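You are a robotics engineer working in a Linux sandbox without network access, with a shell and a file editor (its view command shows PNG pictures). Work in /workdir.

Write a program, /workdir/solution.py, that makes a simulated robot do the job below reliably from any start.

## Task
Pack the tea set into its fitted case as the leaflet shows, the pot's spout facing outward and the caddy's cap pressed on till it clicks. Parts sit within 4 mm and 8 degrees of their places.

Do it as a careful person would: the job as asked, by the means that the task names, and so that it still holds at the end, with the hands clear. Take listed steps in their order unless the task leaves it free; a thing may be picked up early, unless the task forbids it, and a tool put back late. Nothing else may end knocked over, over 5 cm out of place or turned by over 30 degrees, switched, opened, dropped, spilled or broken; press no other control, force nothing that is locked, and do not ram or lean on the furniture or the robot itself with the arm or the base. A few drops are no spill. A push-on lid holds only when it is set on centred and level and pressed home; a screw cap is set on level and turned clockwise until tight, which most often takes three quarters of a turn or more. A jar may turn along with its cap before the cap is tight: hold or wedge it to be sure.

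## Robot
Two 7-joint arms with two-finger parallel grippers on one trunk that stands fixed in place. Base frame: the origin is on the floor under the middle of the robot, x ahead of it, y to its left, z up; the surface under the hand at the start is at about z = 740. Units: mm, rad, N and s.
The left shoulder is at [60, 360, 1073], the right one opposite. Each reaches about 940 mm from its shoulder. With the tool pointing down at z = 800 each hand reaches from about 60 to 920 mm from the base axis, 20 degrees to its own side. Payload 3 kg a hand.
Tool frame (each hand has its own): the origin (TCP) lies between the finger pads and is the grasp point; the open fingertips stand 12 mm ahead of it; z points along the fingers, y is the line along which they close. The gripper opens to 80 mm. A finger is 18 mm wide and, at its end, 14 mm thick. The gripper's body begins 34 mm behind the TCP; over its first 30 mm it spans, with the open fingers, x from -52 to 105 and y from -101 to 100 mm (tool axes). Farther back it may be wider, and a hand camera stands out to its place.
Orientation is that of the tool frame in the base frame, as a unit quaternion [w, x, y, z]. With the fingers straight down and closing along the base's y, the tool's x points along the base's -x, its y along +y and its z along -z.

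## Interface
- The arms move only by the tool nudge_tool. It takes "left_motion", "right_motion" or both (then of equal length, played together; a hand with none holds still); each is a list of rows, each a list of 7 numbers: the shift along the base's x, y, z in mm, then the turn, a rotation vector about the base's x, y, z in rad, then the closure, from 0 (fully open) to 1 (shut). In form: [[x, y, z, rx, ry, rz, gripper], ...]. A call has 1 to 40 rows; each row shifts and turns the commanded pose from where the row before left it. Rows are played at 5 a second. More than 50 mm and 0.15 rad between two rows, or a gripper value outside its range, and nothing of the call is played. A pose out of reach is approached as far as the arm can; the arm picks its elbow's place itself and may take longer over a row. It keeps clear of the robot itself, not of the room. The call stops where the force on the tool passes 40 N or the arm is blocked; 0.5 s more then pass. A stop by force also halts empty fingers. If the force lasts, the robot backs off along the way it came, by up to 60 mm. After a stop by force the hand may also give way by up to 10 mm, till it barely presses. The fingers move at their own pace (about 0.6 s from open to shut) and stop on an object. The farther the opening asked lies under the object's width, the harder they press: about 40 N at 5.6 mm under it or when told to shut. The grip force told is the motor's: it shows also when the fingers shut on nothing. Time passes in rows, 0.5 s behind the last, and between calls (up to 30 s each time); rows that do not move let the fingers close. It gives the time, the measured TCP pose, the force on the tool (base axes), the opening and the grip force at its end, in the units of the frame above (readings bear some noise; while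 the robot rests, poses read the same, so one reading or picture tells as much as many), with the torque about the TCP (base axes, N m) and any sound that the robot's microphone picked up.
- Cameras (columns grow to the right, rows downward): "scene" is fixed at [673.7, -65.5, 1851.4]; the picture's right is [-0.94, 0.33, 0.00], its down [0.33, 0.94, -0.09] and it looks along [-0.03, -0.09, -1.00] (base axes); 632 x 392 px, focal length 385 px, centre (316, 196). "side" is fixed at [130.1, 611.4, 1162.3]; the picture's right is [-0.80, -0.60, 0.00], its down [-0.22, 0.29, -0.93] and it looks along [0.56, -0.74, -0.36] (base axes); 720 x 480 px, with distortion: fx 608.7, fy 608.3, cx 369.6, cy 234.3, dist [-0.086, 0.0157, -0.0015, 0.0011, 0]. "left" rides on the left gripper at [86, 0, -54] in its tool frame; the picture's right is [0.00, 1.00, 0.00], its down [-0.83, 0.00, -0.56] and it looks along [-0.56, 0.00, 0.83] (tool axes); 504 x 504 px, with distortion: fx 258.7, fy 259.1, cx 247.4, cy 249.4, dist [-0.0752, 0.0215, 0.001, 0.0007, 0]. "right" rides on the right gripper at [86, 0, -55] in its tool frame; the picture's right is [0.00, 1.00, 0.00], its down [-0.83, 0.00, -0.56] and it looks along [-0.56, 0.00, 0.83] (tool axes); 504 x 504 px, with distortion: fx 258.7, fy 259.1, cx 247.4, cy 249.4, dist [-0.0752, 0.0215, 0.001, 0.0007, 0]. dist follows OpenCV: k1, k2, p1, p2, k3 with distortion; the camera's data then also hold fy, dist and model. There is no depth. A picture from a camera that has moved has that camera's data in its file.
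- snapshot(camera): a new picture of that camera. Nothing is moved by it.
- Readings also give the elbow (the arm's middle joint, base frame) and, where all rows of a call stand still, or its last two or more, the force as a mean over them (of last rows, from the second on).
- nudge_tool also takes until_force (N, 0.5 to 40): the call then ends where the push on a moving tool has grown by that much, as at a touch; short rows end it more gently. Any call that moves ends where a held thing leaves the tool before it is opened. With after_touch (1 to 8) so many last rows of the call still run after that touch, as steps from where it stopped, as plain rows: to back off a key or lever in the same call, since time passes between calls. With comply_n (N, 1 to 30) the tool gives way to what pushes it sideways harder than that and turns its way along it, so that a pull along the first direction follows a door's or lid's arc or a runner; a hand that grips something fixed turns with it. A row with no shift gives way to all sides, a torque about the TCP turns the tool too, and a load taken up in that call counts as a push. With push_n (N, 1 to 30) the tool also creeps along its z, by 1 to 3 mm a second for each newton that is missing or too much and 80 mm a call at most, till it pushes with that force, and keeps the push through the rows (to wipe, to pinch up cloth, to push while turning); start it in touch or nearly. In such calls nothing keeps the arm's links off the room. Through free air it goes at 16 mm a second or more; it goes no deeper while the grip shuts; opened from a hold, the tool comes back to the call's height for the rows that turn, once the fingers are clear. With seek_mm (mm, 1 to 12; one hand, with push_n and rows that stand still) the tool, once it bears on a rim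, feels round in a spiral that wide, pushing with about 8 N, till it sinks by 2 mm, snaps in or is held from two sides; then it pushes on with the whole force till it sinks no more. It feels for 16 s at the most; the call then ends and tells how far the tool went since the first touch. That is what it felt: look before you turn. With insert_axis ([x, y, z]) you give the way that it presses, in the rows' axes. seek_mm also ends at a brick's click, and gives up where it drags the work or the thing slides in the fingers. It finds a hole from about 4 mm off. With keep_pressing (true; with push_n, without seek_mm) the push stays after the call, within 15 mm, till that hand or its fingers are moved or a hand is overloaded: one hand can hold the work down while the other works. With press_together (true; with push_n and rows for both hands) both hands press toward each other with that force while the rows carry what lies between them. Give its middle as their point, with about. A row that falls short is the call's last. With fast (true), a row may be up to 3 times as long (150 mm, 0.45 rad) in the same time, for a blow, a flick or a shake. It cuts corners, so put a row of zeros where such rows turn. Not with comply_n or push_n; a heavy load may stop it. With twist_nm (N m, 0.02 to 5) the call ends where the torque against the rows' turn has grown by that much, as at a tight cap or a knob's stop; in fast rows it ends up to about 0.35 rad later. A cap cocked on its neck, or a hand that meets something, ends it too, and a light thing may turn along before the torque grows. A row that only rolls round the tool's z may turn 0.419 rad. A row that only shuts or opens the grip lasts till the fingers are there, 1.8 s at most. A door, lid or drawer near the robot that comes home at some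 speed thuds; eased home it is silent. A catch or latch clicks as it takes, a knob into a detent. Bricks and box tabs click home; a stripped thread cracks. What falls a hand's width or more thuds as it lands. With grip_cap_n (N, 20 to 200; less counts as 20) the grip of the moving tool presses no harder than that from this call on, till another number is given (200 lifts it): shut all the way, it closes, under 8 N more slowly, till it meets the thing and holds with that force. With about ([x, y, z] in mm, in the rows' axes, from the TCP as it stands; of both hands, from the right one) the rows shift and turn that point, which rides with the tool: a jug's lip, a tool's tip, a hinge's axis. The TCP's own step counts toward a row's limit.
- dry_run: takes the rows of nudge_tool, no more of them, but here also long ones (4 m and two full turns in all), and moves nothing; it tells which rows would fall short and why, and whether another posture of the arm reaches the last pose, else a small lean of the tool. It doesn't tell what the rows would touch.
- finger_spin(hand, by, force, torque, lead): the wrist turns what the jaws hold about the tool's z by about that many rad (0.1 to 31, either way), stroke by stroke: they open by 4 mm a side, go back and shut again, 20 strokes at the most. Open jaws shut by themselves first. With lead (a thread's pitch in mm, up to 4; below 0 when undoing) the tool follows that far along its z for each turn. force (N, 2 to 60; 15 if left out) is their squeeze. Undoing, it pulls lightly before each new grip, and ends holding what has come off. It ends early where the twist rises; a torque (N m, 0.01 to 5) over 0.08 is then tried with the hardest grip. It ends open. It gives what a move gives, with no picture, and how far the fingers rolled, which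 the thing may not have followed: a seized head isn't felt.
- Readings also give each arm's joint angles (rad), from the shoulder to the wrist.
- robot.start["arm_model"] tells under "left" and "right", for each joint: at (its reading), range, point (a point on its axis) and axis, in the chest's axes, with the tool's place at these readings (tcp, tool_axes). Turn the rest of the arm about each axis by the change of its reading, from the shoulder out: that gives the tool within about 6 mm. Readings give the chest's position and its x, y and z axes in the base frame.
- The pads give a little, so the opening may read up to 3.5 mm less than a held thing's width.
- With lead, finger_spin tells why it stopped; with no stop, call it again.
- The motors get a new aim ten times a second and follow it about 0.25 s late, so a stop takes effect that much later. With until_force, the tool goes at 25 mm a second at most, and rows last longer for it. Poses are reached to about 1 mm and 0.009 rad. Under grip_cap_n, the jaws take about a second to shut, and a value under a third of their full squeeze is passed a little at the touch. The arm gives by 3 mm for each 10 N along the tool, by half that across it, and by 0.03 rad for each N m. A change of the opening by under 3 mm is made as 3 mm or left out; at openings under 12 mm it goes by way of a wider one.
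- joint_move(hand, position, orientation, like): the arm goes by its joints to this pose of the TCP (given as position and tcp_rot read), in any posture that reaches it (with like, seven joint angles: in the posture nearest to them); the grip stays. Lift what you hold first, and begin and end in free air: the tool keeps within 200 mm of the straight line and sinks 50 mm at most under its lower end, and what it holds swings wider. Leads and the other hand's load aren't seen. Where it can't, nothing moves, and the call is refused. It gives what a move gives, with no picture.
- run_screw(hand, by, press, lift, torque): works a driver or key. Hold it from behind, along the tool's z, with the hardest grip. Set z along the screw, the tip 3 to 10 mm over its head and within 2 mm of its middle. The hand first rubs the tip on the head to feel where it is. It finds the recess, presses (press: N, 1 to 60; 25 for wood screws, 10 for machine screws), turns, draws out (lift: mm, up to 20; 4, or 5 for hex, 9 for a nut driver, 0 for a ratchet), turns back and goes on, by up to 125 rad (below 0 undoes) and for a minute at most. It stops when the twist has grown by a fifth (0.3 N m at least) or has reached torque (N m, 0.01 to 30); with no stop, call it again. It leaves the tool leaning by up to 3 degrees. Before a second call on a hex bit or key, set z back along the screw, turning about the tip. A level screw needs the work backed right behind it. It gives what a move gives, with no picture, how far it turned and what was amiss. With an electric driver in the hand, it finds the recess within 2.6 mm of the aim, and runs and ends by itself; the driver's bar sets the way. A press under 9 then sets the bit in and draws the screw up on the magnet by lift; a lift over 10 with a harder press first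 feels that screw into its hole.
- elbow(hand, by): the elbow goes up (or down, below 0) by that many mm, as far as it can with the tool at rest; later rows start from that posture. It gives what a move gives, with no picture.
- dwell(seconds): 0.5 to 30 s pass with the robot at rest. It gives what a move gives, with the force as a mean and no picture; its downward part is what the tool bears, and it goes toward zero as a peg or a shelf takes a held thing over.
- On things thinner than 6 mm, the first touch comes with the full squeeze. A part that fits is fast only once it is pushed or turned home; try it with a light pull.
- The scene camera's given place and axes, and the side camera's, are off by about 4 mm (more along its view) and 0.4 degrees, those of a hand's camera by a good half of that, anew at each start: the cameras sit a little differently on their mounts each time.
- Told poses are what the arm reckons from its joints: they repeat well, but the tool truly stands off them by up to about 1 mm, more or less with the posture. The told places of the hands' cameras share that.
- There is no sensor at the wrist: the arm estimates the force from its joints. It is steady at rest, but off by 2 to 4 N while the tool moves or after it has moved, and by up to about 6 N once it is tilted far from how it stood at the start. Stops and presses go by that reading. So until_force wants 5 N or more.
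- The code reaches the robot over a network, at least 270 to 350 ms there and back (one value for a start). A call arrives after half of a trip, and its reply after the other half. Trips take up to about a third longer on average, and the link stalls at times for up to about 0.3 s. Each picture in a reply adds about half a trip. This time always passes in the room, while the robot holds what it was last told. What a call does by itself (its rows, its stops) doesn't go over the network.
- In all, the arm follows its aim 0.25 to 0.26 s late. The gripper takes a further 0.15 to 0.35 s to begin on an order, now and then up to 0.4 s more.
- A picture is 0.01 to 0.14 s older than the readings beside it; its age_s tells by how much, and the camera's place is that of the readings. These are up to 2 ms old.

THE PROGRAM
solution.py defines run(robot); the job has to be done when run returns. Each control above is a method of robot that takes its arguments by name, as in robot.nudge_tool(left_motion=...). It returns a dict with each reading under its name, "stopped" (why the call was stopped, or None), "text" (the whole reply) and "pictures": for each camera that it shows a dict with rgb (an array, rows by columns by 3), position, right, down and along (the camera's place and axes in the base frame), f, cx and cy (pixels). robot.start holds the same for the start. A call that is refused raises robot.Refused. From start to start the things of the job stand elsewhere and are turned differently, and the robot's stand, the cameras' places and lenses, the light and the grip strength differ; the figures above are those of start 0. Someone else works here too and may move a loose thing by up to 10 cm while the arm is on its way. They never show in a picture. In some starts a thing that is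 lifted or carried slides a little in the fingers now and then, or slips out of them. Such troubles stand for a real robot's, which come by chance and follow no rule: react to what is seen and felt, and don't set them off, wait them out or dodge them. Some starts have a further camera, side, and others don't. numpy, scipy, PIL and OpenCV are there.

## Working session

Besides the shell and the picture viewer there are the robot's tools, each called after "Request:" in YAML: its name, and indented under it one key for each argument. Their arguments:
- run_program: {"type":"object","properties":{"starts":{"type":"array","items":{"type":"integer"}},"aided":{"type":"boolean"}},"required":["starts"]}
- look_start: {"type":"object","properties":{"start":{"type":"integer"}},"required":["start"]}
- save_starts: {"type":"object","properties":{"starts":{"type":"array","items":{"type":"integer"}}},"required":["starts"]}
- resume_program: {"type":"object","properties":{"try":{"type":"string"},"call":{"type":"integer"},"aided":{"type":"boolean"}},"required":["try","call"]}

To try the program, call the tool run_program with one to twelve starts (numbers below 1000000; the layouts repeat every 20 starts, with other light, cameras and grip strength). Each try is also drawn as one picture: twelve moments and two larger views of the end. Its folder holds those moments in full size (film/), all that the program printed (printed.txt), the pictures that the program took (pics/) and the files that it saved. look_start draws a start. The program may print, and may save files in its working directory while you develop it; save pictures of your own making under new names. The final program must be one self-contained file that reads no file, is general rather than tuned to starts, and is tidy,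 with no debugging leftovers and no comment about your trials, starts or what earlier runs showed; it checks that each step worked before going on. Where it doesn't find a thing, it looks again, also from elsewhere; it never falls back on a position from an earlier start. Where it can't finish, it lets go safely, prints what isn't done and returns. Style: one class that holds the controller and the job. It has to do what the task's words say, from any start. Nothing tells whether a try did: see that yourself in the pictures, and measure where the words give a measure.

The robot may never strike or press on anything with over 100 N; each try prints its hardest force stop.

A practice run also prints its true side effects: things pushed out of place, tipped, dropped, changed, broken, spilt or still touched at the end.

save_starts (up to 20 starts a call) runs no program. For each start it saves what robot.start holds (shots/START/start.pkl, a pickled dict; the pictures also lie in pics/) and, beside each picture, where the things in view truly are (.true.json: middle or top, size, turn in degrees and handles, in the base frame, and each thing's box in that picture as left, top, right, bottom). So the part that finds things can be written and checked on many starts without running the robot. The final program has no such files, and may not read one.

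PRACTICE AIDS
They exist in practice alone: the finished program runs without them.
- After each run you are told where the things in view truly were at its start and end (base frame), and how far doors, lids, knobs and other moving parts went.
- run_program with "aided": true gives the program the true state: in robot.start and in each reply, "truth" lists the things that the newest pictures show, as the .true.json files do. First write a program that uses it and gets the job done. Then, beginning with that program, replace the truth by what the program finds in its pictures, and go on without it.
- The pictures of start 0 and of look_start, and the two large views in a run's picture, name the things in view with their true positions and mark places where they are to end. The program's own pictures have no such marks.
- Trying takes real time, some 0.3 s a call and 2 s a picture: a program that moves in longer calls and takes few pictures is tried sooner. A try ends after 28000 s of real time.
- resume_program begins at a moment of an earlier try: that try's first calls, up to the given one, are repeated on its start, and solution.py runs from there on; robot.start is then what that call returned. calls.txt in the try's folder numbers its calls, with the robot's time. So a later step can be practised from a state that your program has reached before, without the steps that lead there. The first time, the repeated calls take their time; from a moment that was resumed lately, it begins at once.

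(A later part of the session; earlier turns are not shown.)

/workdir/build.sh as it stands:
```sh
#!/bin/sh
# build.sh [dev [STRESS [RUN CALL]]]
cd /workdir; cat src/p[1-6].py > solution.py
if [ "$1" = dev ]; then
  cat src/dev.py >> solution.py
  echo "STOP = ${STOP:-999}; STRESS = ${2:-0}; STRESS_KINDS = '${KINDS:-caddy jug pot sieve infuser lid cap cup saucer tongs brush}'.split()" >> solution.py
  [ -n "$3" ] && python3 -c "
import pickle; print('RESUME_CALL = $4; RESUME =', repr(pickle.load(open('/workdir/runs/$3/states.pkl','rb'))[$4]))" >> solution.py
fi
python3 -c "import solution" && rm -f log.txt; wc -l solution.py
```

```bash
cd /workdir && sed -n 900,1420p solution.py
```

```text
                part = refine(kind, part.frame, looks_at(part), blockers, bench)
                if part.support.score > GOOD_SUPPORT:
                    consider(part)
                else:
                    doubtful.append(part)
    for part in sorted(doubtful, key=lambda each: -each.support.score):
        if part.support.score > 0.25 and room_for(part):
            consider(part)
    return found


# ---------------------------------------------------------------- planning

SIDES = {'left': 1, 'right': -1}
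SHOULDER = np.array([60.0, 360.0])
DOWN = np.diag([-1.0, 1.0, -1.0])
CAMERA_LEAN = 34.2
SHORTEST_REACH, LONGEST_REACH = 315.0, 800.0
WIDEST_TWIST, WIDEST_LEAN = 140.0, 84.0
PITCHES = (0, -18, 18, -27, 27, -38, 38, -46, 46, -54, 54)
STEEP = 35.0
ARM_RADIUS = 115.0
RELEASE = 4.5


def from_shoulder(hand, point):
    return point[:2] - SHOULDER * [1, SIDES[hand]]


def heading_of(hand, tool):
    """The tool's turn about the vertical, and how far that is from the middle of the wrist's range."""
    ahead, aside = from_shoulder(hand, tool[:3, 3])
    middle = np.degrees(np.arctan2(aside, ahead)) - 45 * SIDES[hand]
    _, _, z, w = Rotation.from_matrix(tool[:3, :3] @ DOWN).as_quat()
    twist = (np.degrees(2 * np.arctan2(z, w)) - middle + 180) % 360 - 180
    return middle + twist, twist


def lean_of(tool):
    return angle_between(tool[:3, 2], -Z)


def path(hand, start, end, stride, swing=0.12):
    """Tool poses along a straight line, turning the way round that the wrist allows."""
    def state(tool):
        heading = heading_of(hand, tool)[0]
        lean = Rotation.from_matrix(turn(Z, -heading) @ tool[:3, :3] @ DOWN).as_rotvec()
        return np.r_[tool[:3, 3], np.radians(heading), lean]

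    first, change = state(start), state(end) - state(start)
    count = max(np.linalg.norm(change[:3]) / stride, (abs(change[3]) + np.linalg.norm(change[4:])) / swing, 1)
    states = first + np.linspace(0, 1, int(np.ceil(count - 1e-6)) + 1)[1:, None] * change
    return [pose(each[:3], turn(Z, np.degrees(each[3])) @ Rotation.from_rotvec(each[4:]).as_matrix() @ DOWN)
            for each in states]


def looking(camera, tilt, heading, mount):
    """The tool pose that puts its camera at a place, with its view tilted from straight down."""
    rotation = turn(Z, heading) @ turn(Y, CAMERA_LEAN - tilt) @ DOWN
    return pose(camera - rotation @ mount[:3, 3], rotation)


def strain(hand, tool):
    """How awkward a pose is for the arm; infinite where it is out of reach."""
    distance = np.linalg.norm(from_shoulder(hand, carry(tool, -230 * Z)))
    twist, lean = abs(heading_of(hand, tool)[1]), lean_of(tool)
    across, outward = -SIDES[hand] * tool[1, 3], tool[:2, 2] @ unit(from_shoulder(hand, tool[:3, 3]))
    if not SHORTEST_REACH < distance < LONGEST_REACH or twist > WIDEST_TWIST or lean > WIDEST_LEAN + 3 or across > 300:
        return np.inf
    excess = np.maximum([(distance - 640) / 110, (345 - distance) / 30, twist / 130, (across - 150) / 100,
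                         (outward - 0.55) / 0.25], 0)
    return excess @ excess + lean / 25


def walls(border, heights):
    corners = np.c_[border, np.zeros(len(border))]
    points = subdivide(corners, np.roll(corners, -1, 0), 4.0)[0]
    return np.vstack([points + height * Z for height in heights])


def obstacles(bench, parts):
    """Points on everything that stands on the table."""
    case = np.vstack([CASE.skin, CASE.points, walls(CASE_OUTLINE, range(0, -int(CASE_HEIGHT), -6))])
    clouds = [carry(bench.case, case), carry(bench.leaflet, LEAFLET.skin)]
    return np.vstack(clouds + [carry(part.frame, SHAPES[part.kind].skin[::2]) for part in parts])


def clearance(tool, boxes, cloud):
    """The least distance, up to 20, between the points and boxes that ride with the tool."""
    local, least = carry(inverse(tool), cloud), 20.0
    local = local[np.all((local > boxes[:, 0].min(0) - least) & (local < boxes[:, 1].max(0) + least), 1)]
    for low, high in boxes:
        outside = np.maximum(low - local, local - high)
        outside = outside[(outside[:, 0] < least) & (outside[:, 1] < least) & (outside[:, 2] < least)]
        distances = np.linalg.norm(np.maximum(outside, 0), axis=1) + np.minimum(outside.max(1, initial=-99), 0)
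        least = distances.min(initial=least)
    return least


def headroom(tool, boxes, bench):
    """The least height of the boxes over the table and the tray."""
    corners = carry(tool, box_corners(boxes))
    return np.min(corners[:, 2] - floor(bench, corners))


def crowding(tool, boxes, cloud, bench, least):
    """How tight a pose is for the hand; infinite where it has less room than the least."""
    height = headroom(tool, boxes, bench) - lean_of(tool) / 25
    room = clearance(tool, boxes, cloud) if height > 1 else -1
    return 6 / (room + 1) + 2 / height if room > least else np.inf


def crossing_height(start, end):
    """The least height at which a hand goes across from over one pose to over another."""
    steep = max(lean_of(start), lean_of(end)) > STEEP
    return CASE_TOP + 170 if steep else min(max(start[2, 3], end[2, 3]), CASE_TOP + 130)


def at_least(tool, height):
    return raised(tool, max(height - tool[2, 3], 0))


def route(hand, start, end, boxes, cloud, bench, stride):
    """Poses that lead up from the start and across to over the end, as low as the way is clear."""
    for height in np.arange(crossing_height(start, end), 1200, 12):
        first, last = at_least(start, height), at_least(end, height)
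        if all(headroom(tool, boxes, bench) > 12 and clearance(tool, boxes, cloud) > 12
               for tool in [first] + path(hand, first, last, 25, 0.2)):
            return path(hand, start, first, stride / 2) + [first] + path(hand, first, last, stride)
    raise RuntimeError('no clear way for the hand')


def between_pads(kind, tool, margin=0):
    """The points of a part that lie between the pads, in the frame of a tool that is given in the part's."""
    local = carry(inverse(tool), np.vstack([SHAPES[kind].skin, SHAPES[kind].corners]))
    return local[(np.abs(local[:, 0]) < 9 + margin) & (np.abs(local[:, 2] - 1.5) < 10.5 + margin)]


def fits_round(kind, tool, width):
    return clearance(tool, hand_boxes(width + 6, width + 6), SHAPES[kind].skin) > 2


@cache
def packing_grips(kind):
    """Ways to hold a part for packing it: the tool's pose in the part's frame and the width between the pads."""
    grips = []
    for azimuth, pitch, (deeper, risk) in product(KINDS[kind].azimuths, (0, -20, 20), ((4, 0), (0, 0.5), (-2, 3))):
        rotation = turn(Z, azimuth) @ turn(Y, pitch) @ DOWN
        tool = pose(KINDS[kind].hold * Z + (KINDS[kind].reach + deeper - FINGERTIP) * rotation[:, 2], rotation)
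        width = 2 * np.abs(between_pads(kind, tool)[:, 1]).max()
        askew = abs((azimuth + 90) % 180 - 90) if KINDS[kind].symmetry == 1 else 0
        if fits_round(kind, tool, width):
            grips.append(Record(tool=tool, width=width, cost=risk + askew / 60))
    return grips


def relay_grips(part, rolls):
    """Ways to hold a part as it lies; the more opposite and square the spots under the pads, the better."""
    kind, frame = part.kind, part.frame
    axis = frame[:3, 2] if tilt_of(frame) % 177 > 3 and KINDS[kind].symmetry != 1 else frame[:3, 0]
    first, aside = np.degrees(np.arctan2(axis[1], axis[0])), 0.4 * SHAPES[kind].radius
    centre, bottom = carry(frame, SHAPES[kind].middle * Z), carry(frame, SHAPES[kind].corners)[:, 2].min()
    for heading, roll, pitch, x, z in product(range(0, 360, 15), rolls, PITCHES, (0, -aside, aside), range(0, -25, -4)):
        rotation = turn(Z, first + heading) @ turn(X, roll) @ turn(Y, pitch) @ DOWN
        tool = pose(centre + rotation @ (x, 0, z), rotation)
        tips = carry(tool, [(-9, 0, FINGERTIP), (9, 0, FINGERTIP)])[:, 2].min()
        tool = inverse(frame) @ raised(tool, max(bottom + 2 + abs(pitch) / 25 - tips, 0))
        inner, points, outer = (between_pads(kind, tool, margin) for margin in (-3, 0, 3))
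        if len(inner) > 10:
            low, high = points[:, 1].min(), points[:, 1].max()
            one, other = points[points[:, 1] < low + 1, ::2], points[points[:, 1] > high - 1, ::2]
            width, tool = high - low, tool @ pose((low + high) / 2 * Y)
            skew = cKDTree(one).query(other)[0].min() / max(width, 12)
            slope = (np.ptp(outer[:, 1]) - np.ptp(inner[:, 1])) / 12
            if 5 < width < 71 and skew < 0.5 and slope < 1 and fits_round(kind, tool, width):
                shaky = skew > 0.25 or slope > 0.5
                yield Record(tool=tool, width=width, cost=np.hypot(x, z) / 12 + 10 * skew + 4 * slope + 15 * shaky)


def uprighted(kind, grip):
    """The pose over the origin from which a grip lets the part go best, to end upright on a level, and its cost."""
    held, stances = inverse(grip.tool)[:3, :3], []
    ideal = np.degrees(np.arctan2(held[0, 2], -held[2, 2]))
    corners = carry(grip.tool, box_corners(hand_boxes(grip.width, grip.width + 12)))
    for pitch in [*np.clip(ideal, *np.outer((-1, 1), np.linspace(WIDEST_LEAN, 60, 5))), *PITCHES]:
        frame = standing(kind, turn(Y, pitch) @ DOWN @ held)
        drop = max(1.2 + abs(pitch) / 25 - carry(frame, corners)[:, 2].min(), 0)
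        rest, height = nearest_rest(kind, tilt_of(frame) + 18), carry(frame, SHAPES[kind].middle)[2]
        stances.append((raised(frame, drop), rest / 6 + tilt_of(frame) / 8 + drop / 3 + height / 40))
    return min(stances, key=lambda each: each[1])


def squared(grip, planned):
    """A part's pose in the hand after the pads have centred it and turned it square to themselves."""
    across = grip[:3, :3] @ planned[:3, 1]
    rotation = turn(unit(np.cross(across, Y)), angle_between(across, Y)) @ grip[:3, :3]
    return pose(carry(grip, planned[:3, 3]) * [1, 0, 1] - rotation @ planned[:3, 3], rotation)


def pick_options(part, grips, hands, cloud, bench):
    """The grips for which there is room round the part, with the hand, the opening and the cost of each."""
    corners = carry(part.frame, SHAPES[part.kind].corners)
    sunk = np.clip(np.max(floor(bench, corners) - corners[:, 2]), 0, 2.5)
    for grip in grips:
        tool = raised(part.frame @ grip.tool, sunk)
        able = [hand for hand in hands if strain(hand, tool) < np.inf]
        if able and abs(tool[2, 1]) < 0.45:
            for play, least, fear in ((16, 2, 0), (9, 2, 1.5), (5, 0.5, 4)):
                opening = min(grip.width + play, FULL_GAP)
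                boxes = hand_boxes(grip.width, opening)
                cost = crowding(tool, boxes, cloud, bench, least)
                if cost < np.inf and clearance(raised(tool, 22), boxes, cloud) > least:
                    cost += grip.cost + fear + 8 * abs(tool[2, 1])
                    yield from (Record(part=part, hand=hand, grip=grip, pick=raised(tool, -sunk), opening=opening,
                                       cost=cost + strain(hand, tool)) for hand in able)
                    break


def letting_go(tool, width, cloud, bench, highest=5):
    """The least height over a pose at which the fingers have room to open, and its cost."""
    for drop in range(highest + 1):
        cost = crowding(raised(tool, drop), hand_boxes(width - 1, width + RELEASE), cloud, bench, 0.3)
        if cost < np.inf:
            return drop, min(cost, 3) + drop / 2
    return 0, np.inf


def plans(picks, goals, cloud, bench, direct):
    """Picks paired with the goals that their grips allow, the best first; goals(grip) gives (frame, cost)."""
    costs, paired = {}, []
    for pick in picks:
        for goal, extra in goals(pick.grip):
            tool = goal @ pick.grip.tool
            key = (pick.hand, *np.round(tool[:3].ravel(), 2))
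            if key not in costs:
                costs[key] = strain(pick.hand, tool)
                if costs[key] < np.inf:
                    costs[key] += letting_go(tool, pick.grip.width, cloud, bench)[1]
            if costs[key] < np.inf:
                swing = abs(heading_of(pick.hand, tool)[0] - heading_of(pick.hand, pick.pick)[0]) / 300
                cost = pick.cost + costs[key] + extra + swing
                paired.append(Record(**{**vars(pick), 'cost': cost}, goal=goal, place=tool, direct=direct))
    return sorted(paired, key=lambda plan: plan.cost)


def spins(kind, goal, count=24):
    """The goal in each of up to count turns about its own z that leave the part as it was."""
    count = min(KINDS[kind].symmetry, count)
    return [goal @ pose(rotation=turn(Z, 360 * k / count)) for k in range(count)]


def free_spots(part, goal, cloud, bench):
    """A few level, open places to set a part down on its way to a goal, each with its cost."""
    spots = spots_round(bench, bench.tray[:2, 3] - (55, 0), (162, 486))
    radius = np.linalg.norm(SHAPES[part.kind].corners[:, :2], axis=1).max()
    room = cKDTree(cloud[:, :2]).query(spots[:, :2])[0] - radius
    reach = np.linalg.norm([from_shoulder(hand, goal[:3, 3]) for hand in SIDES], axis=1)
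    taker = list(SIDES)[np.argmin(reach)]
    chosen = []
    for spot, free in zip(spots, room):
        level = abs(depth_in(TRAY_OUTLINE, carry(inverse(bench.tray), [spot]))[0]) > radius + 5
        if free > 18 and level and depth_in_case(bench, [spot])[0] < 0:
            far = max(np.linalg.norm(from_shoulder(taker, spot)) - 660, 0)
            chosen.append((spot, 40 / min(free, 60) + (far / 50) ** 2 + np.linalg.norm(spot - middle_of(part)) / 250))
    return sorted(chosen, key=lambda each: each[1])[:6]


def packing_plans(picks, kind, goal, cloud, bench):
    goals = [(each, 0) for each in spins(kind, goal)]
    return plans(picks, lambda grip: goals, cloud, bench, True)


def direct_plans(part, goal, hands, cloud, bench):
    """Ways to take a part straight to its goal."""
    picks = pick_options(part, packing_grips(part.kind), hands, cloud, bench)
    return packing_plans(picks, part.kind, goal, cloud, bench)


def set_down_plans(picks, part, goal, cloud, bench):
    """Ways to stand a part on a free spot, as upright as can be and turned so that it can go on to its goal."""
    spots, onward = free_spots(part, goal, cloud, bench), []
    for pick in picks:
        pick.grip.stance, cost = uprighted(part.kind, pick.grip)
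        pick.cost += cost
    if KINDS[part.kind].symmetry == 1:
        onward = packing_plans([Record(hand=hand, grip=grip, pick=goal @ grip.tool, cost=grip.cost) for hand, grip in
                                product(SIDES, packing_grips(part.kind))], part.kind, goal, cloud, bench)[:20]

    def goals(grip):
        for (spot, cost), yaw in product(spots, range(0, 360, 45)):
            frame = pose(spot, turn(Z, yaw)) @ grip.stance
            yield frame, cost + min([12] + [plan.cost + strain(plan.hand, frame @ plan.grip.tool) for plan in onward])

    return plans(sorted(picks, key=lambda pick: pick.cost)[:24], goals, cloud, bench, False)


def relay_plans(part, goal, hands, cloud, bench):
    """Ways to take a part that can't go straight to its goal and stand it somewhere better."""
    picks = list(pick_options(part, [*packing_grips(part.kind), *relay_grips(part, [0])], hands, cloud, bench))
    if all(pick.cost > 7 for pick in picks):
        picks += pick_options(part, relay_grips(part, [-12, 12, -24, 24]), hands, cloud, bench)
    return set_down_plans(picks, part, goal, cloud, bench)


# ---------------------------------------------------------------- the job

# Camera places (offset from the case's top for the left hand, tilt, heading) for the first looks at the case.
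CASE_LOOKS = [((-60, 0, 230), 15, 0), ((-150, 0, 170), 40, 0), ((-30, 110, 180), 30, -80), ((-70, -90, 180), 30, 45)]
# Camera offsets (x, y) for the left hand's half of the table, and others for looking again.
SURVEYS = [[(-10, 230), (-10, 430), (-110, 430), (-110, 230), (-210, 230), (-210, 430)],
           [(-260, 80), (-120, 80), (20, 140), (40, 330), (30, 520), (-150, 560), (-160, 330), (-290, 330)]]
LOOKOUTS = [((450, -60, 1140), 0), ((430, -220, 1170), 20), ((380, 60, 1200), 0), ((500, 0, 1200), -20)]
SURVEY_HEIGHT = 235.0
PARKING = np.array([400.0, 440.0, 1080.0])
TOUCH = 7.0
SQUEEZE = 40.0
HARDEST_PRESS = 34.0
SIDEWAYS_GIVE = 0.15
MOST_TURN = 5.5
ATTEMPTS = 14


class TeaSetPacker:
    """Moves the two hands, keeps track of where everything is and packs the parts one by one."""

    def __init__(self, robot):
        self.robot, self.reading = robot, robot.start
        self.opening = dict.fromkeys(SIDES, FULL_GAP)
        self.offset = {hand: np.zeros(3) for hand in SIDES}
        self.mount = {hand: inverse(self.tool(hand)) @ camera_pose(robot.start['pictures'][hand]) for hand in SIDES}
        self.mount_error = {hand: pose() for hand in SIDES}
        self.foam = dict.fromkeys(SIDES, USUAL_FOAM)
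        self.bench = None
        self.loose, self.lost, self.packed = [], [], {}
        self.load = None
        self.doubts, self.misses = [], []
        self.stock_taken = self.clicked = self.handled = self.inspection_due = False

    # -- moving

    def tool(self, hand):
        w, x, y, z = self.reading[f'{hand}_tcp_rot']
        return pose(self.reading[f'{hand}_position'] + self.offset[hand], Rotation.from_quat([x, y, z, w]).as_matrix())

    def gap(self, hand):
        return self.reading[f'{hand}_finger_gap']

    def force(self, hand):
        return np.array(self.reading[f'{hand}_wrist_force'])

    def rows(self, hand, poses):
        closure = float(np.clip(1 - self.opening[hand] / FULL_GAP, 0, 1))
        return [[*twist_between(a, b).tolist(), closure] for a, b in zip([self.tool(hand)] + poses, poses)]

    def play(self, hand, poses, **options):
        """Moves the hand through the poses and tells whether it got to the last one unhindered."""
        rows = self.rows(hand, poses)
        for first in range(0, len(rows), 40):
            self.reading = self.robot.nudge_tool(**{f'{hand}_motion': rows[first:first + 40]}, **options)
            self.clicked |= any(line.startswith('heard') and ('snap' in line or 'click' in line)
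                                for line in self.reading['text'].splitlines())
            stopped = self.reading['stopped']
            self.check_load(stopped or '')
            if stopped:
                return False
        miss = twist_between(self.tool(hand), poses[-1])
        return np.linalg.norm(miss[:3]) < 5 and np.linalg.norm(miss[3:]) < 0.04

    def slide(self, hand, target, stride, **options):
        """Moves the hand in a straight line and lets it settle."""
        return self.play(hand, path(hand, self.tool(hand), target, stride) + [target] * 2, **options)

    def feel(self, hand, target, stride=4):
        """Moves the hand slowly in a straight line and tells whether it got there without a touch."""
        return self.slide(hand, target, stride, until_force=TOUCH)

    def lift(self, hand, height, stride=8):
        self.slide(hand, raised(self.tool(hand), height), stride)

    def boxes(self, hand):
        """Boxes round the hand and what it holds."""
        boxes = hand_boxes(*sorted([self.gap(hand), self.opening[hand] or self.gap(hand)]))
        if self.load and self.load.hand == hand:
            corners = carry(self.load.grip, SHAPES[self.load.kind].corners)
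            boxes = np.concatenate([boxes, [[corners.min(0), corners.max(0)]]])
        return boxes

    def arm_room(self, hand, sink):
        """How far the middle of the forearm would be from everything, were the hand to sink by so much."""
        model = self.robot.start['arm_model'][hand]
        roll = turn(Z, np.degrees(model['at'][6] - self.reading[f'{hand}_joint angles'][6]))
        wrist = carry(self.tool(hand), roll @ model['tool_axes'] @ np.subtract(model['point'][5], model['tcp']))
        forearm = np.linspace(wrist, self.reading[f'{hand}_elbow'], 12) - sink * Z
        return min(cKDTree(self.cloud()).query(forearm)[0].min(), np.min(forearm[:, 2] - floor(self.bench, forearm)))

    def make_room_for_arm(self, hand, sink):
        """Raises the elbow if a leaning hand could not otherwise sink by so much."""
        if self.arm_room(hand, sink) < ARM_RADIUS:
            self.reading = self.robot.elbow(hand=hand, by=250)
        if self.arm_room(hand, sink) < ARM_RADIUS:
            self.misses += [self.tool(hand)] * 3
            raise RuntimeError(f'the {hand} arm has no room to come down')

    def travel(self, hand, target):
        """Moves the hand over everything to the target; near the table it comes down by feel."""
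        poses = [self.tool(hand)]
        if self.bench:
            stride = 30 if self.load else 45
            poses = route(hand, poses[0], target, self.boxes(hand), self.cloud(), self.bench, stride)
        if lean_of(target) > STEEP:
            self.play(hand, poses + poses[-1:])
            self.make_room_for_arm(hand, self.tool(hand)[2, 3] - target[2, 3] + 30)
            poses = path(hand, self.tool(hand), poses[-1], 30)
        if target[2, 3] < min(poses[-1][2, 3] - 1, CASE_TOP + 100):
            arrived = self.play(hand, poses + poses[-1:]) and self.feel(hand, target, 5)
        else:
            arrived = self.play(hand, poses + path(hand, poses[-1], target, 30) + [target] * 2)
        if not arrived:
            raise RuntimeError(f'the {hand} hand was held up on its way')

    def reaches(self, hand, targets):
        poses = []
        for target in targets:
            poses += path(hand, (poses or [self.tool(hand)])[-1], target, 120, 0.8)
        return 'fall short' not in self.robot.dry_run(**{f'{hand}_motion': self.rows(hand, poses)})['text']

    def set_fingers(self, hand, opening):
        self.opening[hand] = opening
        self.play(hand, [self.tool(hand)], grip_cap_n=SQUEEZE)

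    def park(self, hand):
        parking = pose(PARKING * [1, SIDES[hand], 1], DOWN)
        if np.linalg.norm(twist_between(self.tool(hand), parking)) > 6:
            self.travel(hand, parking)

    def take_over(self, hand):
        """Gets the other hand out of this one's way."""
        self.park(next(other for other in SIDES if other != hand))

    def nearest_hand(self, point):
        return min(SIDES, key=lambda hand: np.linalg.norm(from_shoulder(hand, point)))

    # -- looking

    def view_of(self, hand, picture):
        camera = camera_pose(picture)
        return make_view(picture, camera @ inverse(self.mount[hand]), camera @ self.mount_error[hand], self.gap(hand),
                         self.foam[hand])

    def picture(self, hand):
        """A new picture; from it on, the tool's place is reckoned so as to agree with the camera's."""
        picture = self.robot.snapshot(camera=hand)['pictures'][hand]
        self.offset[hand] += (camera_pose(picture) @ inverse(self.mount[hand]) - self.tool(hand))[:3, 3]
        return picture

    def look(self, hand):
        return self.view_of(hand, self.picture(hand))

    def pictures_from(self, hand, stations):
        """Pictures from those of the (camera place, tilt, heading) that the hand can reach."""
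        self.take_over(hand)
        self.opening[hand] = FULL_GAP
        for camera, tilt, heading in stations:
            tool = looking(np.array(camera, float), tilt, heading, self.mount[hand])
            clear = not self.bench or clearance(tool, self.boxes(hand), self.cloud()) > 15
            if clear and self.reaches(hand, [tool]):
                self.travel(hand, tool)
                yield self.picture(hand)

    def views_from(self, hand, stations, most=None):
        return [self.view_of(hand, picture) for picture in islice(self.pictures_from(hand, stations), most)]

    def close_views(self, hand, point):
        """Views of a point from near by, from two sides."""
        stations = [(point + turn(Z, heading) @ (-110, 0, 150), 36, heading)
                    for heading in np.array([0, -60, 45, -120, 90]) * SIDES[hand]]
        return self.views_from(hand, stations, 2)

    def survey(self, hand, offsets):
        return self.views_from(hand, [(self.bench.case[:3, 3] + (x, y * SIDES[hand], SURVEY_HEIGHT), 23, 0)
                                      for x, y in offsets])

    # -- knowing where things are

    def parts(self, without=None):
        return [part for part in [*self.packed.values(), *self.loose] if part is not without]

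    def cloud(self, without=None):
        return obstacles(self.bench, self.parts(without))

    def blockers(self, without=None):
        return [(SHAPES[part.kind], part.frame) for part in self.parts(without)] + [(CASE, self.bench.case)]

    def missing(self):
        """The kinds of the parts whose places are not known."""
        kinds = [step.kind for step in STEPS]
        for part in self.parts() + ([self.load] if self.load else []):
            kinds.remove(part.kind)
        return kinds

    def find_case(self):
        for picture in self.pictures_from('right', [(camera, 22, heading) for camera, heading in LOOKOUTS]):
            view = self.view_of('right', picture)
            case = spot_case(view)
            if case is not None:
                return case, view
        raise RuntimeError('the case was not found')

    def calibrate_on(self, hand, case, doubt):
        """Learns how the hand's camera sits and how it shows the foam; gives the case's pose and the views."""
        side, self.mount_error[hand] = SIDES[hand], pose()
        pictures = list(self.pictures_from(hand, [(case[:3, 3] + np.array(offset) * [1, side, 1], tilt, heading * side)
                                                  for offset, tilt, heading in CASE_LOOKS]))
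        views = [self.view_of(hand, picture) for picture in pictures]
        case, self.mount_error[hand] = calibrate(views, case, doubt)
        if len(views) < 2 or support(CASE, case, views).edges < 0.55:
            raise RuntimeError(f'the {hand} camera does not show the case clearly')
        tints = [tints_of(view, CASE, case, (), 200)[0] + view.foam for view in views]
        self.foam[hand] = np.median(np.vstack(tints), 0)
        return case, [self.view_of(hand, picture) for picture in pictures]
```

```bash
cd /workdir && sed -n 1420,1930p solution.py
```

```text
    def take_stock(self):
        """Finds the case, the tray, the leaflet and the parts."""
        case, lookout = self.find_case()
        views = []
        for hand, doubt in (('right', (100, 100, 1)), ('left', (1, 1, 0.7))):
            case, close = self.calibrate_on(hand, case, doubt)
            self.bench = find_bench(case, close + views + [lookout])
            views += self.survey(hand, SURVEYS[0])
        self.bench = find_bench(case, close + views + [lookout])
        self.search_table(views)
        self.stock_taken = True

    def search_table(self, views, fallen=False):
        spots = spots_round(self.bench, self.bench.tray[:2, 3] - (35, 0), (306, 612))
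        self.loose += search(self.missing(), views, spots, self.parts(), self.bench, fallen)

    def search_near(self, point):
        """Looks round a point for the missing parts, whether they stand or lie on something."""
        top = np.r_[point[:2], CASE_TOP + SURVEY_HEIGHT - 25]
        views = self.views_from(self.nearest_hand(point), [(top + (x, y, 0), tilt, 0) for x, y, tilt in
                                                           ((-150, 0, 28), (-60, 85, 20), (0, 0, 12), (-60, -85, 20))])
        self.track_case(views)
        for fallen, reach in ((False, 162), (True, 126)):
            if views and self.missing():
                spots = spots_round(self.bench, point[:2], (reach, reach))
                found = search(self.missing(), views, spots, self.parts(), self.bench, fallen)
                self.loose += [part for part in found if part.support.score > 0.5 - 0.05 * fallen]

    def find_missing(self):
        """Looks for the parts whose places are not known: where they were last seen, then all over the table."""
        while self.lost:
            part = self.lost.pop()
            if part.kind == STEPS[self.due()].kind and np.linalg.norm((middle_of(part) - self.goal()[:3, 3])[:2]) < 60:
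                self.check_place(self.nearest_hand(middle_of(part)), part)
            if part.kind in self.missing():
                self.search_near(middle_of(part))
        views = []
        for offsets in SURVEYS:
            if self.missing():
                views += [view for hand in SIDES for view in self.survey(hand, offsets)]
                self.track_case(views)
                self.search_table(views)
        for y in (-75, 75):
            if self.missing():
                self.search_near(carry(self.bench.case, (0, y, 0)))
        if self.missing():
            self.search_table(views, fallen=True)

    def track_case(self, views):
        """Brings the case's pose, and with it those of the packed parts, up to date; tells whether it shows."""
        old, blockers = self.bench.case, self.blockers()[:-1]
        if self.load:
            blockers.append((SHAPES[self.load.kind], views[0].tool @ self.load.grip))
        for moved in (False, True):
            if support(CASE, old, views, blockers).seen < 150:
                break
            start = match_case(old, views) if moved else old
            case = fit(CASE, start, views, (5, 5, 0.1, 1e-4, 1e-4, 2.5), (5, 4, 2, 1.5), blockers)
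            if support(CASE, case, views, blockers).edges > 0.45:
                for part in self.packed.values():
                    part.frame = case @ inverse(old) @ part.frame
                self.bench.case = case
                return True
        return False

    def forget(self, part):
        """Notes that a part has to be looked for anew."""
        self.loose = [other for other in self.loose if other is not part]
        self.lost.append(part)
        self.doubts.append(middle_of(part))

    def lose(self, part, trouble):
        """Gives up the present attempt, to look for a part anew."""
        self.forget(part)
        raise RuntimeError(f'the {part.kind} {trouble}')

    def doubt(self, part):
        """Gives up on a part that a view does not show, unless a search has already borne out its place."""
        if all(np.linalg.norm(place - middle_of(part)) > 4 for place in self.doubts):
            self.lose(part, 'is not where it was')

    def study(self, part, views, thoroughly=False):
        """Tells whether the newest view shows a loose part, and if so brings its pose up to date."""
        blockers = self.blockers(part)
        fitted = refine(part.kind, part.frame, views, blockers, self.bench)
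        if thoroughly:
            fitted = polish(fitted, views, blockers, self.bench)
        seen = support(SHAPES[part.kind], fitted.frame, views[-1:], blockers)
        if seen.score + seen.edges > 0.72:
            part.frame = fitted.frame
        return part.frame is fitted.frame

    def check_neighbours(self, part, view):
        for other in self.loose:
            if other is not part and np.linalg.norm(middle_of(other) - middle_of(part)) < 200:
                blockers = self.blockers(other)
                if support(SHAPES[other.kind], other.frame, [view], blockers).seen > 4 * SHAPES[other.kind].radius:
                    seen = refine(other.kind, other.frame, [view], blockers, self.bench).support
                    if seen.score + seen.edges < 0.55:
                        self.doubt(other)

    # -- picking up

    def due(self):
        """The number of the first step that is not done, or None."""
        return next((number for number in range(len(STEPS)) if number not in self.packed), None)

    def goal(self, number=None):
        """Where the part of a step, by default the next, belongs."""
        step = STEPS[self.due() if number is None else number]
        if step.onto is None:
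            return self.bench.case @ step.frame
        goal = self.goal(step.onto) @ step.frame
        if step.onto in self.packed:
            goal[:2, 3] = carry(self.packed[step.onto].frame, step.frame[:3, 3])[:2]
        return goal

    def goal_for(self, kind):
        """Where the next part of a kind belongs."""
        return self.goal(next(n for n, step in enumerate(STEPS) if step.kind == kind and n not in self.packed))

    def first_in_reach(self, options):
        """The best of the plans that its arm can carry out, or None; poses like those tried in vain rank lower."""
        def cost(plan):
            return plan.cost + 1.5 * sum(np.sum(tool[:3, :3] * miss[:3, :3]) > 2.96
                                         for tool, miss in product((plan.pick, plan.place), self.misses))

        options = sorted(options, key=cost)
        for rank in sorted({int(1.3 ** power) - 1 for power in range(30)}):
            if rank < len(options):
                plan = options[rank]
                height = max(crossing_height(plan.pick, plan.place), CASE_TOP + 90)
                first, last = at_least(plan.pick, height), at_least(plan.place, height)
                self.take_over(plan.hand)
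                if self.reaches(plan.hand, [first, plan.pick, first, last, plan.place]):
                    return plan
        return None

    def choose(self, parts, hands=tuple(SIDES)):
        """The best plan for any of the parts, or None."""
        due = [part for part in parts if part.kind == STEPS[self.due()].kind]
        for planner, candidates in ((direct_plans, due), (relay_plans, parts)):
            plan = self.first_in_reach(plan for part in candidates for plan in
                                       planner(part, self.goal_for(part.kind), hands, self.cloud(part), self.bench))
            if plan:
                return plan
        return None

    def look_over(self, plan):
        """Views of the plan's part from above; one that has a front and a back is seen from two sides."""
        hand, hover, views = plan.hand, raised(plan.pick, 100), []
        self.opening[hand] = FULL_GAP
        heading, twist = heading_of(hand, hover)
        aside = pose(hover[:3, 3], turn(Z, heading - np.copysign(70, twist)) @ DOWN)
        if KINDS[plan.part.kind].symmetry == 1 or tilt_of(plan.part.frame) > 3:
            if clearance(aside, self.boxes(hand), self.cloud()) > 15 and self.reaches(hand, [aside, hover]):
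                self.travel(hand, aside)
                views.append(self.look(hand))
        self.travel(hand, hover)
        return views + [self.look(hand)]

    def pick_up(self, plan):
        """Looks closely at the plan's part, takes it and gives the plan that was followed."""
        hand, part = plan.hand, plan.part
        views = self.look_over(plan)
        self.check_neighbours(part, views[-1])
        if not self.study(part, views, thoroughly=True):
            self.doubt(part)
        plan = self.choose([part], [hand]) or plan
        if displacement(plan.pick, part.frame @ plan.grip.tool) > 4:
            raise RuntimeError(f'the {hand} hand has no way to move the {part.kind}')
        self.opening[hand] = plan.opening
        top = carry(part.frame, SHAPES[part.kind].corners)[:, 2].max()
        self.misses.append(plan.pick)
        self.travel(hand, raised(plan.pick, max(top + 2 * FINGERTIP - plan.pick[2, 3], 30)))
        if not self.study(part, views + [self.look(hand)]):
            self.doubt(part)
        target = part.frame @ plan.grip.tool
        self.feel(hand, raised(target, self.tool(hand)[2, 3] - target[2, 3]))
        if not self.feel(hand, target, 3) and self.tool(hand)[2, 3] > target[2, 3] + 2:
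            self.lose(part, 'could not be reached round')
        view = self.look(hand)
        self.study(part, [view])
        grip = inverse(view.tool) @ part.frame
        if np.linalg.norm(carry(grip, plan.grip.tool[:3, 3])) > 5:
            raise RuntimeError(f'the {part.kind} has shifted between the fingers')
        self.set_fingers(hand, 0)
        self.play(hand, [self.tool(hand)] * 2)
        if not -5 < self.gap(hand) - plan.grip.width < 2.5:
            self.set_fingers(hand, plan.opening)
            self.lose(part, 'was not gripped')
        self.misses.pop()
        self.loose, self.clicked = [other for other in self.loose if other is not part], False
        self.load = Record(kind=part.kind, hand=hand, grip=squared(grip, plan.grip.tool), gap=self.gap(hand))
        self.lift(hand, 24)
        return plan

    def held_part(self):
        return Record(kind=self.load.kind, frame=self.tool(self.load.hand) @ self.load.grip)

    def check_load(self, stopped):
        """Gives up the present attempt if the part has left the fingers."""
        load = self.load
        if load and ('left the tool' in stopped or self.gap(load.hand) < 0.6 * load.gap):
            part, self.load = self.held_part(), None
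            self.lift(load.hand, 40)
            self.lose(part, 'slipped out of the fingers')

    def track_load(self, view):
        """Brings the held part's pose in the hand up to date; tells whether the view shows it."""
        load, shape, blockers = self.load, SHAPES[self.load.kind], [(CASE, self.bench.case)]

        def fitted(twist, spread):
            start = view.tool @ twisted(pose(), twist) @ load.grip
            frame = fit(shape, start, [view], spread, (7, 5, 3, 2, 1.5, 1.5), blockers, axes=view.tool[:3, :3])
            return support(shape, frame, [view], blockers).edges, frame

        score, frame = fitted(np.zeros(6), (1.5, 0.3, 0.4, 0.2, 0.4, 1))
        for x, z, pitch in product((0, -5, 5), (0, 5), (0, -0.2, 0.2)):
            other = fitted(np.array([x, 0, z, 0, pitch, 0]), (5, 0.5, 4, 1, 8, 3))
            if other[0] > score + 0.06:
                score, frame = other
            if score > GOOD_SUPPORT:
                break
        if score > 0.3:
            load.grip = inverse(view.tool) @ frame
        return score > 0.3

    # -- putting down

    def tool_for(self, goal):
        """The tool pose nearest to the present one that brings the held part to the goal."""
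        tools = [each @ inverse(self.load.grip) for each in spins(self.load.kind, goal, ROUND)]
        present = self.tool(self.load.hand)
        return max(tools, key=lambda tool: np.sum(tool[:3, :3] * present[:3, :3]))

    def let_go(self, play):
        """Opens the fingers a little and lifts the hand off the part, which it gives."""
        part, hand, self.load = self.held_part(), self.load.hand, None
        self.loose.append(part)
        self.set_fingers(hand, min(max(self.gap(hand) + play, 13), FULL_GAP))
        self.play(hand, [self.tool(hand)])
        self.feel(hand, raised(self.tool(hand), 32), 5)
        return part

    def set_down(self, plan):
        """Stands the held part on a free spot."""
        hand = plan.hand
        self.misses.append(plan.place)
        self.travel(hand, raised(plan.place, 25))
        seen = self.track_load(self.look(hand))
        target = self.tool_for(plan.goal)
        self.feel(hand, raised(target, 10))
        self.feel(hand, raised(target, -1.5), 1.5)
        part = self.let_go(12)
        if not seen or tilt_of(part.frame) > 4:
            self.forget(part)

    def free_the_hands(self):
        """Stands a part that is still held on a free spot, or failing that where it is."""
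        if self.load:
            hand = self.load.hand
            self.lift(hand, max(CASE_TOP + 70 - self.tool(hand)[2, 3], 1))
            grip = Record(tool=inverse(self.load.grip), width=self.load.gap)
            held = Record(hand=hand, pick=self.tool(hand), cost=0, grip=grip)
            goal = self.goal_for(self.load.kind)
            plan = self.first_in_reach(set_down_plans([held], self.held_part(), goal, self.cloud(), self.bench))
            if plan:
                self.set_down(plan)
            else:
                self.put_down_here()

    def put_down_here(self):
        """Lowers a part that is still held till it touches something, and lets go of it."""
        if self.load:
            hand, lowest = self.load.hand, carry(self.held_part().frame, SHAPES[self.load.kind].corners)[:, 2].min()
            self.feel(hand, raised(self.tool(hand), TABLE_HEIGHT - lowest), 3)
            self.forget(self.let_go(12))

    def line_up(self, height):
        """Brings the held part to a height over its place, by sight; gives the tool pose that seats it."""
        hand = self.load.hand
        for _ in range(5):
            view = self.look(hand)
            if not self.track_load(view):
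                raise RuntimeError(f'the {self.load.kind} does not sit in the fingers as it should')
            if not self.track_case([view]):
                raise RuntimeError('the case is not where it was')
            seat = self.tool_for(self.goal())
            error = twist_between(view.tool, raised(seat, height))
            if np.linalg.norm(error[:2]) < 0.7 and abs(error[2]) < 3 and np.linalg.norm(error[3:]) < 0.015:
                break
            if np.linalg.norm(error[:2]) > 12:
                self.travel(hand, raised(seat, height + 10))
            else:
                self.feel(hand, raised(seat, height), 3)
        return seat

    def tipping(self):
        """How far the held part's z has swung since it was last seen."""
        before = self.held_part().frame[:3, 2]
        self.track_load(self.look(self.load.hand))
        return self.held_part().frame[:3, 2] - before

    def insert(self, plan):
        """Lowers the held part into its place and lets go of it; if it catches on the rim, tries a little aside."""
        hand, step = plan.hand, STEPS[self.due()]
        self.travel(hand, raised(plan.place, step.depth + 14))
        shift = np.zeros(3)
        for probe in (0 * X, X, -X, Y, -Y, 0 * X):
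            seat = pose(shift) @ self.line_up(step.depth + 4)
            drop, cost = letting_go(seat, self.load.gap + 1, self.cloud(), self.bench, 8)
            if cost == np.inf:
                raise RuntimeError(f'the {step.kind} has slid too far to be put in')
            self.feel(hand, raised(seat, step.depth + 1.5), 1.5)
            self.feel(hand, raised(seat, drop + 1), 2)
            left = self.tool(hand)[2, 3] - seat[2, 3]
            down = left < drop + 3 or step.kind == 'cap' and left < step.depth - 4
            tipping = self.tipping() if step.kind in BARS or not down else np.zeros(3)
            if np.linalg.norm(tipping) > 0.04:
                shift = shift + 1.5 * unit(tipping * [1, 1, 0])
            elif down:
                break
            else:
                shift = probe
            self.slide(hand, raised(seat, step.depth + 4), 6)
        else:
            raise RuntimeError(f'the {step.kind} does not go into its place')
        if step.kind == 'cap':
            self.press(hand)
            self.feel(hand, raised(seat, 0.5), 2)
        return self.let_go(RELEASE)

    def press(self, hand):
        """Presses down from a touch, ever harder and giving way sideways, till the cap clicks; then eases off."""
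        depth, at_touch = 0, self.force(hand)
        while not self.clicked and depth < 26 and self.force(hand)[2] < HARDEST_PRESS:
            aside = SIDEWAYS_GIVE * (self.force(hand) - at_touch)[:2]
            if not self.play(hand, [pose((*aside, -1)) @ self.tool(hand)]):
                return
            depth += 1
        self.lift(hand, depth)

    def press_with_fingertips(self, hand, cap):
        """Presses on the middle of a cap that lies on the caddy."""
        top = carry(cap.frame, 2 * SHAPES['cap'].middle)
        touching = pose(top + FINGERTIP * Z, turn(Z, heading_of(hand, self.tool(hand))[0]) @ DOWN)
        self.set_fingers(hand, 16)
        self.travel(hand, raised(touching, 14))
        self.feel(hand, raised(touching, -6), 1.5)
        self.press(hand)
        self.lift(hand, 60, 12)

    # -- checking

    def anchor(self, views):
        """Tracks the case and corrects each view's camera by it, so that the views agree about what it holds."""
        if not self.track_case(views):
            return False
        for view in views:
            seen = fit(CASE, self.bench.case, [view], (3, 3, 2, 0.3, 0.3, 0.5), (5, 4, 2, 1.5), self.blockers()[:-1])
            view.camera = self.bench.case @ inverse(seen) @ view.camera
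        return True

    def in_place(self, number, part, views):
        """Fits a part to views of a step's place; tells whether they show it there and how well it sits."""
        goal = max(spins(part.kind, self.goal(number), ROUND), key=lambda each: np.sum(each * part.frame))
        seen, frame = fit_at_goal(part.kind, goal, views, self.blockers(part))
        middle = pose(SHAPES[part.kind].middle * Z)
        error = twist_between(goal @ middle, frame @ middle)
        twins = [other for other in self.parts(part) if other.kind == part.kind]
        shown = seen.edges > 0.49 and all(np.linalg.norm(other.frame[:3, 3] - frame[:3, 3]) > 4 for other in twins)
        angles = np.degrees(error[3:])
        centred = np.linalg.norm(error[:2]) < 3.2 and np.linalg.norm(angles) < 7 and abs(angles[2]) < MOST_TURN
        level = part.kind not in BARS or abs(frame[2, 0]) < 0.05
        return Record(frame=frame, seen=seen, shown=shown, centred=centred,
                      right=centred and level and np.linalg.norm(error[:3]) < 3.5)

    def accept(self, hand, part):
        """Counts a part that was let go as packed if it is seen to sit in its place."""
        self.opening[hand] = FULL_GAP
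        self.lift(hand, 45, 15)
        views = [self.look(hand)]
        if KINDS[part.kind].symmetry == 1:
            views += self.close_views(hand, middle_of(part))
        self.anchor(views)
        verdict = self.in_place(self.due(), part, views)
        if not verdict.shown:
            self.lose(part, 'is not seen in its place')
        self.finish_step(hand, part, verdict)

    def check_place(self, hand, part):
        """Looks whether a part that was lost near its place has come to lie in it."""
        views = self.close_views(hand, carry(self.goal(), SHAPES[part.kind].middle))
        self.anchor(views)
        verdict = self.in_place(self.due(), part, views)
        if verdict.shown and verdict.seen.score > 0.35:
            self.loose.append(part)
            self.finish_step(hand, part, verdict)

    def finish_step(self, hand, part, verdict):
        part.frame, done = verdict.frame, verdict.right
        if part.kind == 'cap':
            if verdict.centred and not self.clicked:
                self.press_with_fingertips(hand, part)
            done = self.clicked
        if not done:
            raise RuntimeError(f'the {part.kind} does not sit right')
        self.loose = [other for other in self.loose if other is not part]
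        self.packed[self.due()], self.misses = part, []
        self.inspection_due |= self.handled and (part.kind == 'cap' or self.due() is None)

    def recheck(self, number, views):
        """The pose in which the views show a packed part; None if it no longer sits right and is due again."""
        part = self.packed[number]
        verdict = self.in_place(number, part, [views[k] for k in best_views(views, middle_of(part), 3)])
        if verdict.shown and verdict.right:
            return verdict.frame
        print(f'The {part.kind} no longer sits right.')
        self.lost.append(self.packed.pop(number))
        return None

    def inspect(self):
        """Looks whether the packed parts that lie uppermost still sit right.

        Those that don't are due again; once they are found, a second look goes to what they have laid bare.
        """
        halves = [carry(self.bench.case, (0, y, 10)) for y in (-70, 70)]
        views = [view for point in halves for view in self.close_views(self.nearest_hand(point), point)]
        if not self.anchor(views):
            raise RuntimeError('the case is not where it was')
        middles = [middle_of(part) for part in self.parts()]
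        for number, part in list(self.packed.items()):
            covered = any(np.hypot(x, y) < 20 and z > 3 for x, y, z in middles - middle_of(part))
            if not covered and part.kind != 'cap':
                self.recheck(number, views)
        if SIEVE_STEP in self.packed:
            self.check_jug()
        self.inspection_due, self.handled = self.handled and bool(self.lost), False

    def check_jug(self):
        """Looks down at the lip that shows from under the sieve; if the jug has turned, both are due again."""
        lip = carry(self.goal(JUG_STEP), JUG_LIP)
        hand, stations = self.nearest_hand(lip), [(lip + (-20, 0, 115), 22, heading) for heading in (0, 30, -30)]
        views = self.views_from(hand, stations, 1)
        sieve = self.recheck(SIEVE_STEP, views) if views and self.anchor(views) else None
        if sieve is not None:
            jug = self.goal(JUG_STEP)
            jug[:2, 3] = sieve[:2, 3]
            turned = lip_turn(views[0], jug)
            if abs(turned) > MOST_TURN:
                print('The jug has turned under the sieve.')
                self.packed[JUG_STEP].frame = jug @ pose(rotation=turn(Z, turned))
                self.loose += [self.packed.pop(JUG_STEP), self.packed.pop(SIEVE_STEP)]

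    # -- the job

    def pack_next(self):
        """Moves a part for the next step of the leaflet, or first one that lies on the case."""
        parts = ([part for part in self.loose if depth_in_case(self.bench, [middle_of(part)])[0] > -10]
                 or [part for part in self.loose if part.kind == STEPS[self.due()].kind])
        if not parts:
            raise RuntimeError(f'the {STEPS[self.due()].kind} was not found')
        plan = self.choose(parts)
        if not plan:
            self.lose(parts[0], 'can not be moved from where it seems to lie')
        self.handled = True
        plan = self.pick_up(plan)
        if plan.direct:
            self.accept(plan.hand, self.insert(plan))
        else:
            self.set_down(plan)

    def advance(self):
        """Does whatever has to come next."""
        if not self.stock_taken:
            self.take_stock()
        self.free_the_hands()
        if self.inspection_due:
            self.inspect()
        if self.due() is not None and (self.lost or STEPS[self.due()].kind in self.missing()):
            self.find_missing()
        if self.due() is not None and not self.inspection_due:
            self.pack_next()

    def attempt(self, action, *arguments):
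        try:
            action(*arguments)
        except (RuntimeError, self.robot.Refused) as trouble:
            print(f'Setback: {trouble}.')

    def run(self):
        most, attempts = 0, 0
        while (self.due() is not None or self.inspection_due) and attempts < ATTEMPTS:
            self.attempt(self.advance)
            attempts = 0 if len(self.packed) > most else attempts + 1
            most = max(most, len(self.packed))
        self.attempt(self.free_the_hands)
        self.attempt(self.put_down_here)
        for hand in SIDES:
            self.attempt(self.park, hand)
        left = [step.kind for number, step in enumerate(STEPS) if number not in self.packed]
        if left:
            print(f'Not packed: {", ".join(left)}.')
        else:
            print('The tea set is packed' + (', but the last look at it failed.' if self.inspection_due else '.'))


def run(robot):
    TeaSetPacker(robot).run()
```

```bash
cd /workdir && ./build.sh && cp solution.py final_049.py && cp -r src src_049 && awk 'length > 120' solution.py | wc -l && diff final_045.py solution.py; grep -nE "open\(|pickle|truth|imwrite|np\.save" solution.py
```

```text
1930 solution.py
0
1075c1075
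<                 shaky = skew > 0.25 or slope > 0.5
---
>                 shaky = skew > 0.25 or slope > min((FINGERTIP - points[:, 2].min()) / 20, 0.5)
1546c1546
<                                          for tool, miss in product((plan.pick, plan.place), self.misses))
---
>                                          for tool, miss in product((plan.pick, plan.place), self.misses)) ** 2
```

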